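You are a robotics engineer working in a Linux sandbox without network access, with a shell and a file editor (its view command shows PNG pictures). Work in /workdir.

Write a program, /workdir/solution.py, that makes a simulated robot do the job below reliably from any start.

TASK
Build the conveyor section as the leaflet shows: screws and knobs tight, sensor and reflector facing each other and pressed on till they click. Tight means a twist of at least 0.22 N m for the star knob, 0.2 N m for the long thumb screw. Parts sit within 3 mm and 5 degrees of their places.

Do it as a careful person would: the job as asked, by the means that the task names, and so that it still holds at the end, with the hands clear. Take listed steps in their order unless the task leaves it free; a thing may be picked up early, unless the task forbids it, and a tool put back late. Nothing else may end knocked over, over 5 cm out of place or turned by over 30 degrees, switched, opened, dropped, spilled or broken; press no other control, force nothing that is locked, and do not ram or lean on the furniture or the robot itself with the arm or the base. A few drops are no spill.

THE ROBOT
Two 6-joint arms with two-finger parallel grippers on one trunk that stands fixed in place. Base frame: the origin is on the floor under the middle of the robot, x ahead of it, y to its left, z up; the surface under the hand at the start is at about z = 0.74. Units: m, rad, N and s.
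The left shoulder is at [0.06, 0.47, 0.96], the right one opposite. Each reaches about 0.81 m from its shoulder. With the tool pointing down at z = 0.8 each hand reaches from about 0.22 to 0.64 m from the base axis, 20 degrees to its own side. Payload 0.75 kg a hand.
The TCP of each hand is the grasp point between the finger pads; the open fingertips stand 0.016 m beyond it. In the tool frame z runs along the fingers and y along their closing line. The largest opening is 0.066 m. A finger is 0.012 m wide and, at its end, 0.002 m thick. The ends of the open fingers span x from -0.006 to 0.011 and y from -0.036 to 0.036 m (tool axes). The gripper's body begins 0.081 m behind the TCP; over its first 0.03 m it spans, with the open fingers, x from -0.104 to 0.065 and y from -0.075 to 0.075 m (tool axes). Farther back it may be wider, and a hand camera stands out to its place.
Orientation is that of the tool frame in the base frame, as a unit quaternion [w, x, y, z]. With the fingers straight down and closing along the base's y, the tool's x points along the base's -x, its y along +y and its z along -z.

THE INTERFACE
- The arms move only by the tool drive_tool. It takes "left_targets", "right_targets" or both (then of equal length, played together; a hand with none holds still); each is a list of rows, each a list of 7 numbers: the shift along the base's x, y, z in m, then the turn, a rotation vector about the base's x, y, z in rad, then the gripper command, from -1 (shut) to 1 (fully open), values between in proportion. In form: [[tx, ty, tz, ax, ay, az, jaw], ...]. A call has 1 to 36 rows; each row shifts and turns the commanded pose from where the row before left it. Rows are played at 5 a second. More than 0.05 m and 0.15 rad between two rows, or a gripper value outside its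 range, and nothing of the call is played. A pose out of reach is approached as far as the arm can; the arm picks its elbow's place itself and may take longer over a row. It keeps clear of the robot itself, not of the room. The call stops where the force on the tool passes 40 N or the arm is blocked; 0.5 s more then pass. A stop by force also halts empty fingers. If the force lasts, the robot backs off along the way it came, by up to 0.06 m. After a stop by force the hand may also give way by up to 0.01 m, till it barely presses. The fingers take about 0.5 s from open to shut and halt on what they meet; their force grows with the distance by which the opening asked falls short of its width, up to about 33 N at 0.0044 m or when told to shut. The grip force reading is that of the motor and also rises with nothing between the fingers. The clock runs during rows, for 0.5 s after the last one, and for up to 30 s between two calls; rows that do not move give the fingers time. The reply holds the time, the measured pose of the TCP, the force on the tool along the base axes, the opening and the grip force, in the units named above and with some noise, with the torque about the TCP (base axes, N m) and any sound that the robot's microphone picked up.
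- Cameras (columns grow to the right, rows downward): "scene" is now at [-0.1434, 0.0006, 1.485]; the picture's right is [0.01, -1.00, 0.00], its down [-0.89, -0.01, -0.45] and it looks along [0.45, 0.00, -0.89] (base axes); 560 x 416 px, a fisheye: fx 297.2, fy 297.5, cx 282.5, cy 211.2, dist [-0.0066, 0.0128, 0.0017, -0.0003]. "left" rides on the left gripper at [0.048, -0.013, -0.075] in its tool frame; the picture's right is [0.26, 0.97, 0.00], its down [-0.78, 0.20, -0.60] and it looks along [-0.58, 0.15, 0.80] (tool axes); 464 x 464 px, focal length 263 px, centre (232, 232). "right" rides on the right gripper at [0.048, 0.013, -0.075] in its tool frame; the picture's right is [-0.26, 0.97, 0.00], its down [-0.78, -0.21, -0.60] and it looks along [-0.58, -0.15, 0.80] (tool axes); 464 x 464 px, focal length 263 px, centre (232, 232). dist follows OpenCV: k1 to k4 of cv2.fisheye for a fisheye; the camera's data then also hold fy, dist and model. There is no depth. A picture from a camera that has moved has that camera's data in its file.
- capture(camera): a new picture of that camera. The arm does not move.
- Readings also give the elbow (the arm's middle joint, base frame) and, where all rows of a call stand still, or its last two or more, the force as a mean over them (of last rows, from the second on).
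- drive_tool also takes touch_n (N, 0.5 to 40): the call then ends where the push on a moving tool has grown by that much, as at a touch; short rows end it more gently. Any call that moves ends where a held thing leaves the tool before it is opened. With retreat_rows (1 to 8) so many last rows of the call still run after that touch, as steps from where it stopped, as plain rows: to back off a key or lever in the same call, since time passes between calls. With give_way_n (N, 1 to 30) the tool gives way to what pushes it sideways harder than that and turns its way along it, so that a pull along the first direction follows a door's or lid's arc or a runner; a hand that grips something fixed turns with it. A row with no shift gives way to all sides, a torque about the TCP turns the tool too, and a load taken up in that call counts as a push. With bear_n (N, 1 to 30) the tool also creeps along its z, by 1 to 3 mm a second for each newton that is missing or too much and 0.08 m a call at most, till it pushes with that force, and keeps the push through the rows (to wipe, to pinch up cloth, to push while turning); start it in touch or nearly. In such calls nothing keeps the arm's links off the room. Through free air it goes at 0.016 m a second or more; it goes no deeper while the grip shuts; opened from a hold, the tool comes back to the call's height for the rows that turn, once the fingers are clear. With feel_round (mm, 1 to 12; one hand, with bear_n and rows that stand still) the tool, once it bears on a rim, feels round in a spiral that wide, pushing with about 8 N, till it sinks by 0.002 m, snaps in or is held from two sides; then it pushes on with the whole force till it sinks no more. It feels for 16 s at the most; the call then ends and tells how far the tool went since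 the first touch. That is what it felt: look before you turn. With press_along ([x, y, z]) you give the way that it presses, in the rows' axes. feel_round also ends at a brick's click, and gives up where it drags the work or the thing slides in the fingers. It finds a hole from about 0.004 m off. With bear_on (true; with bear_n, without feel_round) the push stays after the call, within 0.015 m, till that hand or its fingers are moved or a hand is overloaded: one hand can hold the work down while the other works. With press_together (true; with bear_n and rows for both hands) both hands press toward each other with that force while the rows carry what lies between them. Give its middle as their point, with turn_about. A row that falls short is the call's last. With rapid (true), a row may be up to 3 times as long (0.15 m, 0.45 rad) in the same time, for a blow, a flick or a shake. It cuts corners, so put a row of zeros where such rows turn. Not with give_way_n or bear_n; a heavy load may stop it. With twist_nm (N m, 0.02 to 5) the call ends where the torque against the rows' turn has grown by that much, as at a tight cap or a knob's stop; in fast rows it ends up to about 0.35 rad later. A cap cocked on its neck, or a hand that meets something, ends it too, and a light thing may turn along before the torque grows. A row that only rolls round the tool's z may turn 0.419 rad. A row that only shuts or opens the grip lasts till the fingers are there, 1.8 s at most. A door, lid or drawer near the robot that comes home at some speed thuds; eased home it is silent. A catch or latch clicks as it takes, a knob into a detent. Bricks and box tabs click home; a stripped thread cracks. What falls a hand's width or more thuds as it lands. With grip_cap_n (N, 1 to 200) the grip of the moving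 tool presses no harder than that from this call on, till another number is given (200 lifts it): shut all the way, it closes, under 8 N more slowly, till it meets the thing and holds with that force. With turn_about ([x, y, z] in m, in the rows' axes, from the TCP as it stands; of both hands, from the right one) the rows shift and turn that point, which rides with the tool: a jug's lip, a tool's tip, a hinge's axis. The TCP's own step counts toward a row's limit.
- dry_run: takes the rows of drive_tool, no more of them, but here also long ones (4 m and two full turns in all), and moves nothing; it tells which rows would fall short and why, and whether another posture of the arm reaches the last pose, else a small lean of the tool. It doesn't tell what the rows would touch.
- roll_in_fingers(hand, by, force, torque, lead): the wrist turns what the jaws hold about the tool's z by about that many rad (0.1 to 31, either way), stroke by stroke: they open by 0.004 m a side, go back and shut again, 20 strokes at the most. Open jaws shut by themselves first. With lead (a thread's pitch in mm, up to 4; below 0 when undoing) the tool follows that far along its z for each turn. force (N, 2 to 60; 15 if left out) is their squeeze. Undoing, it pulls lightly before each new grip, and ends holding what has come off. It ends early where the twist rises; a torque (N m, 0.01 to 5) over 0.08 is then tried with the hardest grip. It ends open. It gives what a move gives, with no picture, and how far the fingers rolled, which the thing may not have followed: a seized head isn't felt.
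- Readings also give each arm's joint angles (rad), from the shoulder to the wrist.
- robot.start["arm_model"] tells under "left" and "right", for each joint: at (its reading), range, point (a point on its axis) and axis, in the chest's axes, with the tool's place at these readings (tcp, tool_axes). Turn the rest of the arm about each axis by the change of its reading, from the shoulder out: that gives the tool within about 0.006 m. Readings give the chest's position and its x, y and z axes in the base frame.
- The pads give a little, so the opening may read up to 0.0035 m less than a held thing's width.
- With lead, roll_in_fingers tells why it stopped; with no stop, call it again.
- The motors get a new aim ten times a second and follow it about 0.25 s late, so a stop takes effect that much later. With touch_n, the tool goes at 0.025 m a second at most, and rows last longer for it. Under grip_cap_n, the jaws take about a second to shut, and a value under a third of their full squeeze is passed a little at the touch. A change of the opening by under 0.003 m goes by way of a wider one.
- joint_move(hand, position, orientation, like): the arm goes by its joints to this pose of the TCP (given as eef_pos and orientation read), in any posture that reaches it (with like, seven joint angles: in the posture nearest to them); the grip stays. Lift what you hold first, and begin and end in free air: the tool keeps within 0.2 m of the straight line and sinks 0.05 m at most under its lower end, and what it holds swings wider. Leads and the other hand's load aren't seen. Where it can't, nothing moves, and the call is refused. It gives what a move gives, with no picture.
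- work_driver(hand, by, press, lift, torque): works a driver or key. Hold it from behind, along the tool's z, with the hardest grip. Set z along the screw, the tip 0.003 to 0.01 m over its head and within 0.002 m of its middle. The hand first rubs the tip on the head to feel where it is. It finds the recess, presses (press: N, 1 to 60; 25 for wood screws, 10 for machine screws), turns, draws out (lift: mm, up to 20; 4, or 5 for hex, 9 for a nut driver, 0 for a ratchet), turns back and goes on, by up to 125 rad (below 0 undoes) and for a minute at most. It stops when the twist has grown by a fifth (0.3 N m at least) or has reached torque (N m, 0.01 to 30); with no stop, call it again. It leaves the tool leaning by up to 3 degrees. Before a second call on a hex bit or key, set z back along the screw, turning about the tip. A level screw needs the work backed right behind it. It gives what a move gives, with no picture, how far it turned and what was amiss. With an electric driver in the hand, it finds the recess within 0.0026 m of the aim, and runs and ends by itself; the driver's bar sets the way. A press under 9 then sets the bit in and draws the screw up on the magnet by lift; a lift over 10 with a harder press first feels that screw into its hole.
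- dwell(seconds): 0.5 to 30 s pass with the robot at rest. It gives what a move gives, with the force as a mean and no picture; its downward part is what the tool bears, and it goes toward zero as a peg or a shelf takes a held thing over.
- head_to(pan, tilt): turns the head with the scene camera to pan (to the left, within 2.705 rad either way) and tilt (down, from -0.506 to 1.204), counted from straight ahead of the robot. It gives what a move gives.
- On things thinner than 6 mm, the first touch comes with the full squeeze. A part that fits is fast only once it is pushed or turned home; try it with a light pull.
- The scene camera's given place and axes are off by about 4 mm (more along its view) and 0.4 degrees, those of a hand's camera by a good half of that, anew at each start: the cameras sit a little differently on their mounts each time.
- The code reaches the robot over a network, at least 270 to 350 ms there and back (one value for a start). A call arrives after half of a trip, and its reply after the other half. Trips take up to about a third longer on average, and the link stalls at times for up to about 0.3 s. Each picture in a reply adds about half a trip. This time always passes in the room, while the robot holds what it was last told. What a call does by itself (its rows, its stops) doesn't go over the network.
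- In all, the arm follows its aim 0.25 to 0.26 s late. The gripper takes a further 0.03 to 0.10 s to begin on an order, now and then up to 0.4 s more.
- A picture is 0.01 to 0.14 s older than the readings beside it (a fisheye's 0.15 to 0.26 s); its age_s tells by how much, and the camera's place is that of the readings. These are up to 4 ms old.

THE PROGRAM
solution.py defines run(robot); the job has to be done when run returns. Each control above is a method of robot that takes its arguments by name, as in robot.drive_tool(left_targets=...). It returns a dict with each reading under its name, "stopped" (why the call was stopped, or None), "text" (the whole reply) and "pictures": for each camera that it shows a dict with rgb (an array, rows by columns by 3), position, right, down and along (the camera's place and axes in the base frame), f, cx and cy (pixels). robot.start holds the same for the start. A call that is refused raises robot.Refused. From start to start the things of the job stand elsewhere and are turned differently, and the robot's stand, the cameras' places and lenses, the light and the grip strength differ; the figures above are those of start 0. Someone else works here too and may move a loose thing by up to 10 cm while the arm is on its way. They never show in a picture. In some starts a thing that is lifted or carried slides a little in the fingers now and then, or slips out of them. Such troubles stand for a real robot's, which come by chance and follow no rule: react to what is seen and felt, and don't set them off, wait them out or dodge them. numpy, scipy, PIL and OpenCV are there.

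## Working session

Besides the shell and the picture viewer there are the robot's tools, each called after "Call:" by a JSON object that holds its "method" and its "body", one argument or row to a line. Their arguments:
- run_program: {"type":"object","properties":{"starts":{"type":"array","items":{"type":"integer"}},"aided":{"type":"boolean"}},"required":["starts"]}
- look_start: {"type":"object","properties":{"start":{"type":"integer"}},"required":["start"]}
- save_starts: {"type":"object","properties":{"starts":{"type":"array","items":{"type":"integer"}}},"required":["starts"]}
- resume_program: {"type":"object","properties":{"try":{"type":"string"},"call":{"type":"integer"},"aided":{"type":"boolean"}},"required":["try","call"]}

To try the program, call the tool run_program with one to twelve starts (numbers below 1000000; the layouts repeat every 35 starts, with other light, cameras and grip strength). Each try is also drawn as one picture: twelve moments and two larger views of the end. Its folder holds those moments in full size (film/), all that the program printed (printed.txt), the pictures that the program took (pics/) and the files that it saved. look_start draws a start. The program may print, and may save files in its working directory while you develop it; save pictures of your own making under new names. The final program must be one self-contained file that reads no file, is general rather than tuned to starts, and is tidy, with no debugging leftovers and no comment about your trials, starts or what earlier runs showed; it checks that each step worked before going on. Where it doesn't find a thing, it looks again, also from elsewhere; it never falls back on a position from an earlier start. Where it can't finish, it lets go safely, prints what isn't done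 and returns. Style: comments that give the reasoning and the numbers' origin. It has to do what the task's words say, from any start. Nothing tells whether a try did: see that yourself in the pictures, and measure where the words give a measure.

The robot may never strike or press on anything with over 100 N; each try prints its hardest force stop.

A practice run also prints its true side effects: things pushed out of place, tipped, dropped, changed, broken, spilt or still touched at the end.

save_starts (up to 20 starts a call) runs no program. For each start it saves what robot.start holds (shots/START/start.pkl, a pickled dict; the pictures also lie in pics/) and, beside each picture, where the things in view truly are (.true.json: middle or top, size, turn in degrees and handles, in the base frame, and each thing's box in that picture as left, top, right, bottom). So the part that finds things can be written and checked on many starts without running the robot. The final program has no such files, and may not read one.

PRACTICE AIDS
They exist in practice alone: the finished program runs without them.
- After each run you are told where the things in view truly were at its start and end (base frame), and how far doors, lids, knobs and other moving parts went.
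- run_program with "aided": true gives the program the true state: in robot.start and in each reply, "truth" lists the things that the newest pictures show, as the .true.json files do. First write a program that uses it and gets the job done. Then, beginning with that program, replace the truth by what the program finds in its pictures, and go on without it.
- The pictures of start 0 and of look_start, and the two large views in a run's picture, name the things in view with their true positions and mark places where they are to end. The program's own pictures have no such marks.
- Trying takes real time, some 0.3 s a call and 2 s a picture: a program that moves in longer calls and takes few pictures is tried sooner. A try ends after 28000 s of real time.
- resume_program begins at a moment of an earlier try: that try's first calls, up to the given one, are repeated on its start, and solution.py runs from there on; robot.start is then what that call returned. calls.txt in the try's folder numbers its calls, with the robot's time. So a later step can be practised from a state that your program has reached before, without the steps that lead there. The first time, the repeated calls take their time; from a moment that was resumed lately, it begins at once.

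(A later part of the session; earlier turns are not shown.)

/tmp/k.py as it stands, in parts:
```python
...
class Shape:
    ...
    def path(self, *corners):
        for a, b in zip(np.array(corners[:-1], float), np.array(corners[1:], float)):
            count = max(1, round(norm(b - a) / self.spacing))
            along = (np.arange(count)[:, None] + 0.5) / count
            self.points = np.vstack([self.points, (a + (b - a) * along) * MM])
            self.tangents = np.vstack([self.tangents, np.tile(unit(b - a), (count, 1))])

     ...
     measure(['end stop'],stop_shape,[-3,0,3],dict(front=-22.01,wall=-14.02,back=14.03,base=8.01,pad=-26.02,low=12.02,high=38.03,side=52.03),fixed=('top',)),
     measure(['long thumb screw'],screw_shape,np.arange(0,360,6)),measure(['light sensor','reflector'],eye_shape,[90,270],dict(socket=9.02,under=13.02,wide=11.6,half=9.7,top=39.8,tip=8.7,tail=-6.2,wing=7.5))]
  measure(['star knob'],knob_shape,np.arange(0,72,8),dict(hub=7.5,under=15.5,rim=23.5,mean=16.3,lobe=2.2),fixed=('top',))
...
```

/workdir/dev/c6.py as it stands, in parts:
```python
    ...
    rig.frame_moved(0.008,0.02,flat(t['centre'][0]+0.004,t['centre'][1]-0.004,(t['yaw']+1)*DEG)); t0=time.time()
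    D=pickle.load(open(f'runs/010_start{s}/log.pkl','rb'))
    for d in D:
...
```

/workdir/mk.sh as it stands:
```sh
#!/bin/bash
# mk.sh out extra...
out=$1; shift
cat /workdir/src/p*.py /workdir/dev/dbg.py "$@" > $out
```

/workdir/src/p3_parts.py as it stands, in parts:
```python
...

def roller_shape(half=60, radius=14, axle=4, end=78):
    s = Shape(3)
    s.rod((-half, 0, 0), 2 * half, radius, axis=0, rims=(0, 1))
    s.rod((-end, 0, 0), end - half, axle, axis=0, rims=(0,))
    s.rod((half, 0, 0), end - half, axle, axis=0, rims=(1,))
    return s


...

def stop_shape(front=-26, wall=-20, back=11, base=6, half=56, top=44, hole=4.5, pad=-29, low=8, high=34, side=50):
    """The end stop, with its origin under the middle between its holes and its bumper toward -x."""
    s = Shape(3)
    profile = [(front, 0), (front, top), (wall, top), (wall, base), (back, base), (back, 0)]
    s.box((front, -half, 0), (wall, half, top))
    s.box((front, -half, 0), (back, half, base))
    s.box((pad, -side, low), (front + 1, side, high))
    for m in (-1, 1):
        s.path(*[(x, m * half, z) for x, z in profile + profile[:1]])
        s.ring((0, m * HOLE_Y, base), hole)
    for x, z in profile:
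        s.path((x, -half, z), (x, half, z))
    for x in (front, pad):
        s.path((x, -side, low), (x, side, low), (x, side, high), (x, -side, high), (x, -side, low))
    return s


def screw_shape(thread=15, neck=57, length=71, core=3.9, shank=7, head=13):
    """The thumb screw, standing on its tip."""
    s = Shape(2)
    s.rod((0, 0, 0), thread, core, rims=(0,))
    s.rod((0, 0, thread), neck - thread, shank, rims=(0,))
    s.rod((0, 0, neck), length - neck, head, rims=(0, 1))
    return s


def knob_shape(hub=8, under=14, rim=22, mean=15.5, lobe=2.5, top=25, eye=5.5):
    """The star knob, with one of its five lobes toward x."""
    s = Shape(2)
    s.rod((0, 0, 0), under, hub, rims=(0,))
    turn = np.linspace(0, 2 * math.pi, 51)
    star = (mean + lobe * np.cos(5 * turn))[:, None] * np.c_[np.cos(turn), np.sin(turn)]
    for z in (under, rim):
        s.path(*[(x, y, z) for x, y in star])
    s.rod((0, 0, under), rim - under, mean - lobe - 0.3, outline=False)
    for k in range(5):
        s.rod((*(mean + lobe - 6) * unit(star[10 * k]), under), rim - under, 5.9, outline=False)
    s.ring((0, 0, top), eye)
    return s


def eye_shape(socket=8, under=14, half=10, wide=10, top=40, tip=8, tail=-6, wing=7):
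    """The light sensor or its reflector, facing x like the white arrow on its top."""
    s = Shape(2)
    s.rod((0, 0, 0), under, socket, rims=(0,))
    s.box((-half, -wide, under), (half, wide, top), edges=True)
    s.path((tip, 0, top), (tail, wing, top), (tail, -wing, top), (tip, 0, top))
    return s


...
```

View /workdir/dev/m.png

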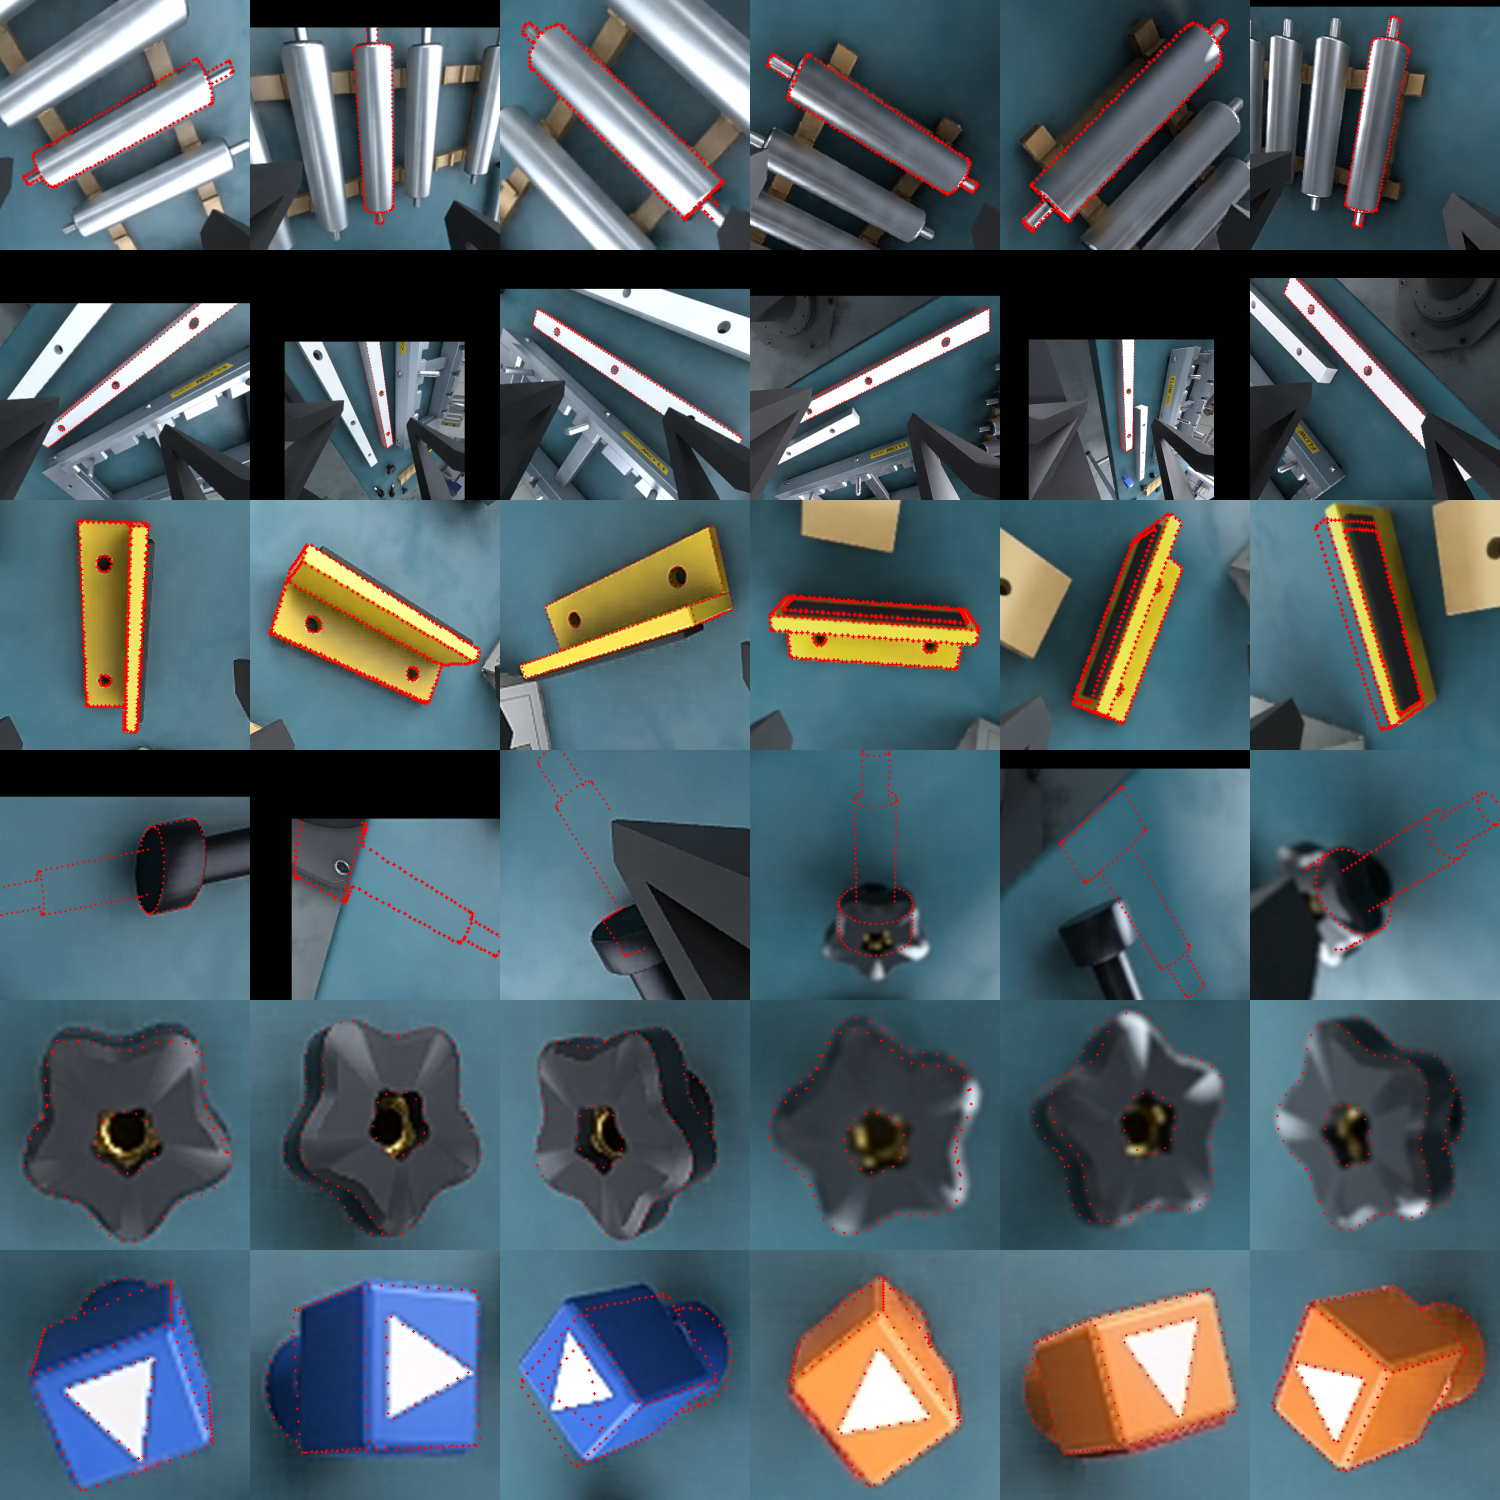

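```bash
cd /workdir; sed -i "s/screw_shape,np.arange(0,360,6))/screw_shape,np.arange(0,360,6),dict(thread=15.3,neck=57.1),fixed=('length',))/" dev/d1.py; ./mk.sh /tmp/k.py dev/d1.py; python3 /tmp/k.py | sed 's/np.float64//g; s/\([0-9]\.[0-9]\)[0-9]\{6,\}/\1/g' | tail -6; python3 -c "
import cv2; i=cv2.imread('/workdir/dev/m.png'); cv2.imwrite('/workdir/dev/m.png',i[:750])"
```

```text
['long thumb screw'] {'thread': 16.1, 'neck': 57.2, 'length': 71.0, 'core': 3.7, 'shank': 6.8, 'head': 12.4} [0.74 0.79 0.77 0.56 0.68 0.67]
[(3.7), (2.1), (2.3), (1.0), (-0.3), (-0.1)] [82.6, 83.1, 81.7, 82.8, 82.4, 84.4]
['light sensor', 'reflector'] {'socket': 10.0, 'under': 13.7, 'half': 9.6, 'wide': 11.3, 'top': 38.9, 'tip': 8.8, 'tail': -6.1, 'wing': 7.4} [0.76 0.69 0.72 0.77 0.72 0.72 0.56 0.66 0.6  0.64 0.62 0.6 ]
[(0.0), (-0.1), (0.0), (0.0), (0.0), (-0.1)] [0.1, 0.1, 0.0, 0.1, 0.0, 0.1]
['star knob'] {'hub': 8.5, 'under': 15.7, 'rim': 23.1, 'mean': 16.9, 'lobe': 2.3, 'top': 25.0, 'eye': 5.5} [0.73 0.78 0.76 0.54 0.53 0.63]
[(0.1), (0.0), (0.0), (0.0), (0.0), (-0.1)] [0.0, 0.0, 0.0, 0.0, 0.0, 0.0]
```

View /workdir/dev/m.png

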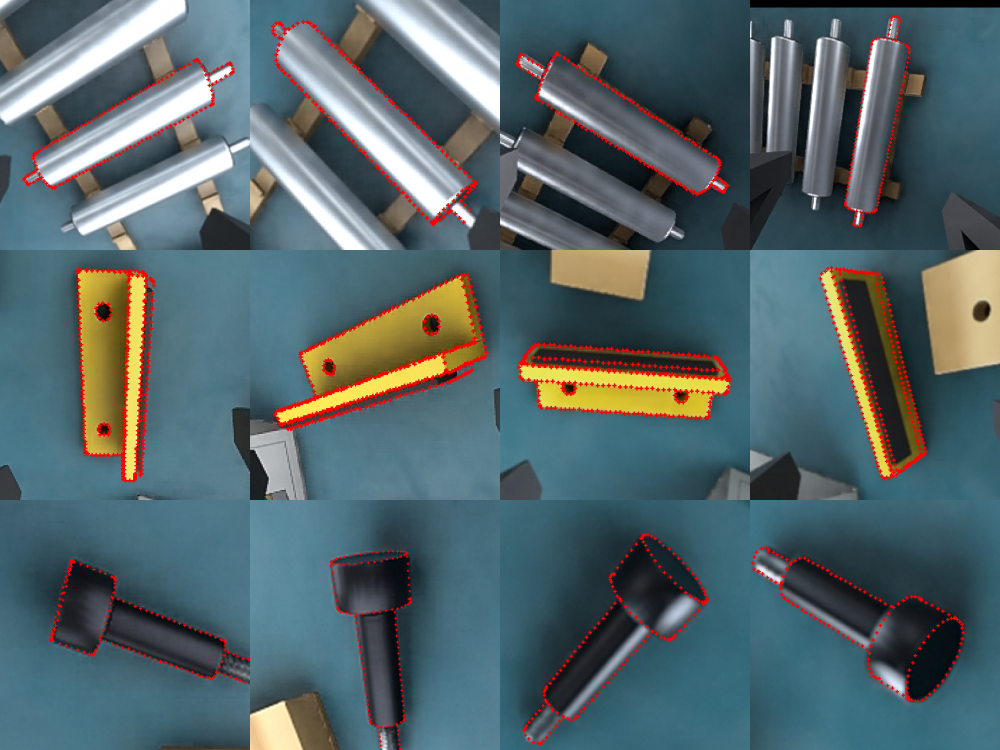

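```bash
cd /workdir; python3 - <<'E'
s=open('src/p3_parts.py').read()
s=s.replace("half=60, radius=14, axle=4, end=78","half=61, radius=14, axle=3.6, end=78")
s=s.replace("front=-26, wall=-20, back=11, base=6, half=56, top=44, hole=4.5, pad=-29, low=8, high=34, side=50","front=-22, wall=-14, back=14, base=8, half=55.8, top=44, hole=4.3, pad=-26, low=15, high=39, side=51").replace("for x in (front, pad):\n        s.path((x, -side, low), (x, side, low), (x, side, high), (x, -side, high), (x, -side, low))","s.path((pad, -side, high), (pad, -side, low), (pad, side, low), (pad, side, high))")
s=s.replace("thread=15, neck=57, length=71, core=3.9, shank=7, head=13","thread=16, neck=57, length=71, core=3.8, shank=6.9, head=12.6")
s=s.replace("hub=8, under=14, rim=22, mean=15.5, lobe=2.5","hub=8.5, under=15.6, rim=23, mean=16.8, lobe=2.3")
s=s.replace("socket=8, under=14, half=10, wide=10, top=40, tip=8, tail=-6, wing=7","socket=10, under=14, half=9.7, wide=11.5, top=39.4, tip=8.8, tail=-6.1, wing=7.4")
open('src/p3_parts.py','w').write(s)
import pickle,cv2,numpy as np
ims=[[d for d in pickle.load(open(f'runs/010_start{s}/log.pkl','rb')) if d['what']=='scene'][0]['rgb'][60:300,40:540,::-1] for s in (0,12)]
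cv2.imwrite('dev/m.png',cv2.resize(np.vstack(ims),None,fx=2.2,fy=2.2,interpolation=cv2.INTER_CUBIC))
E
```

```text
(no output)
```

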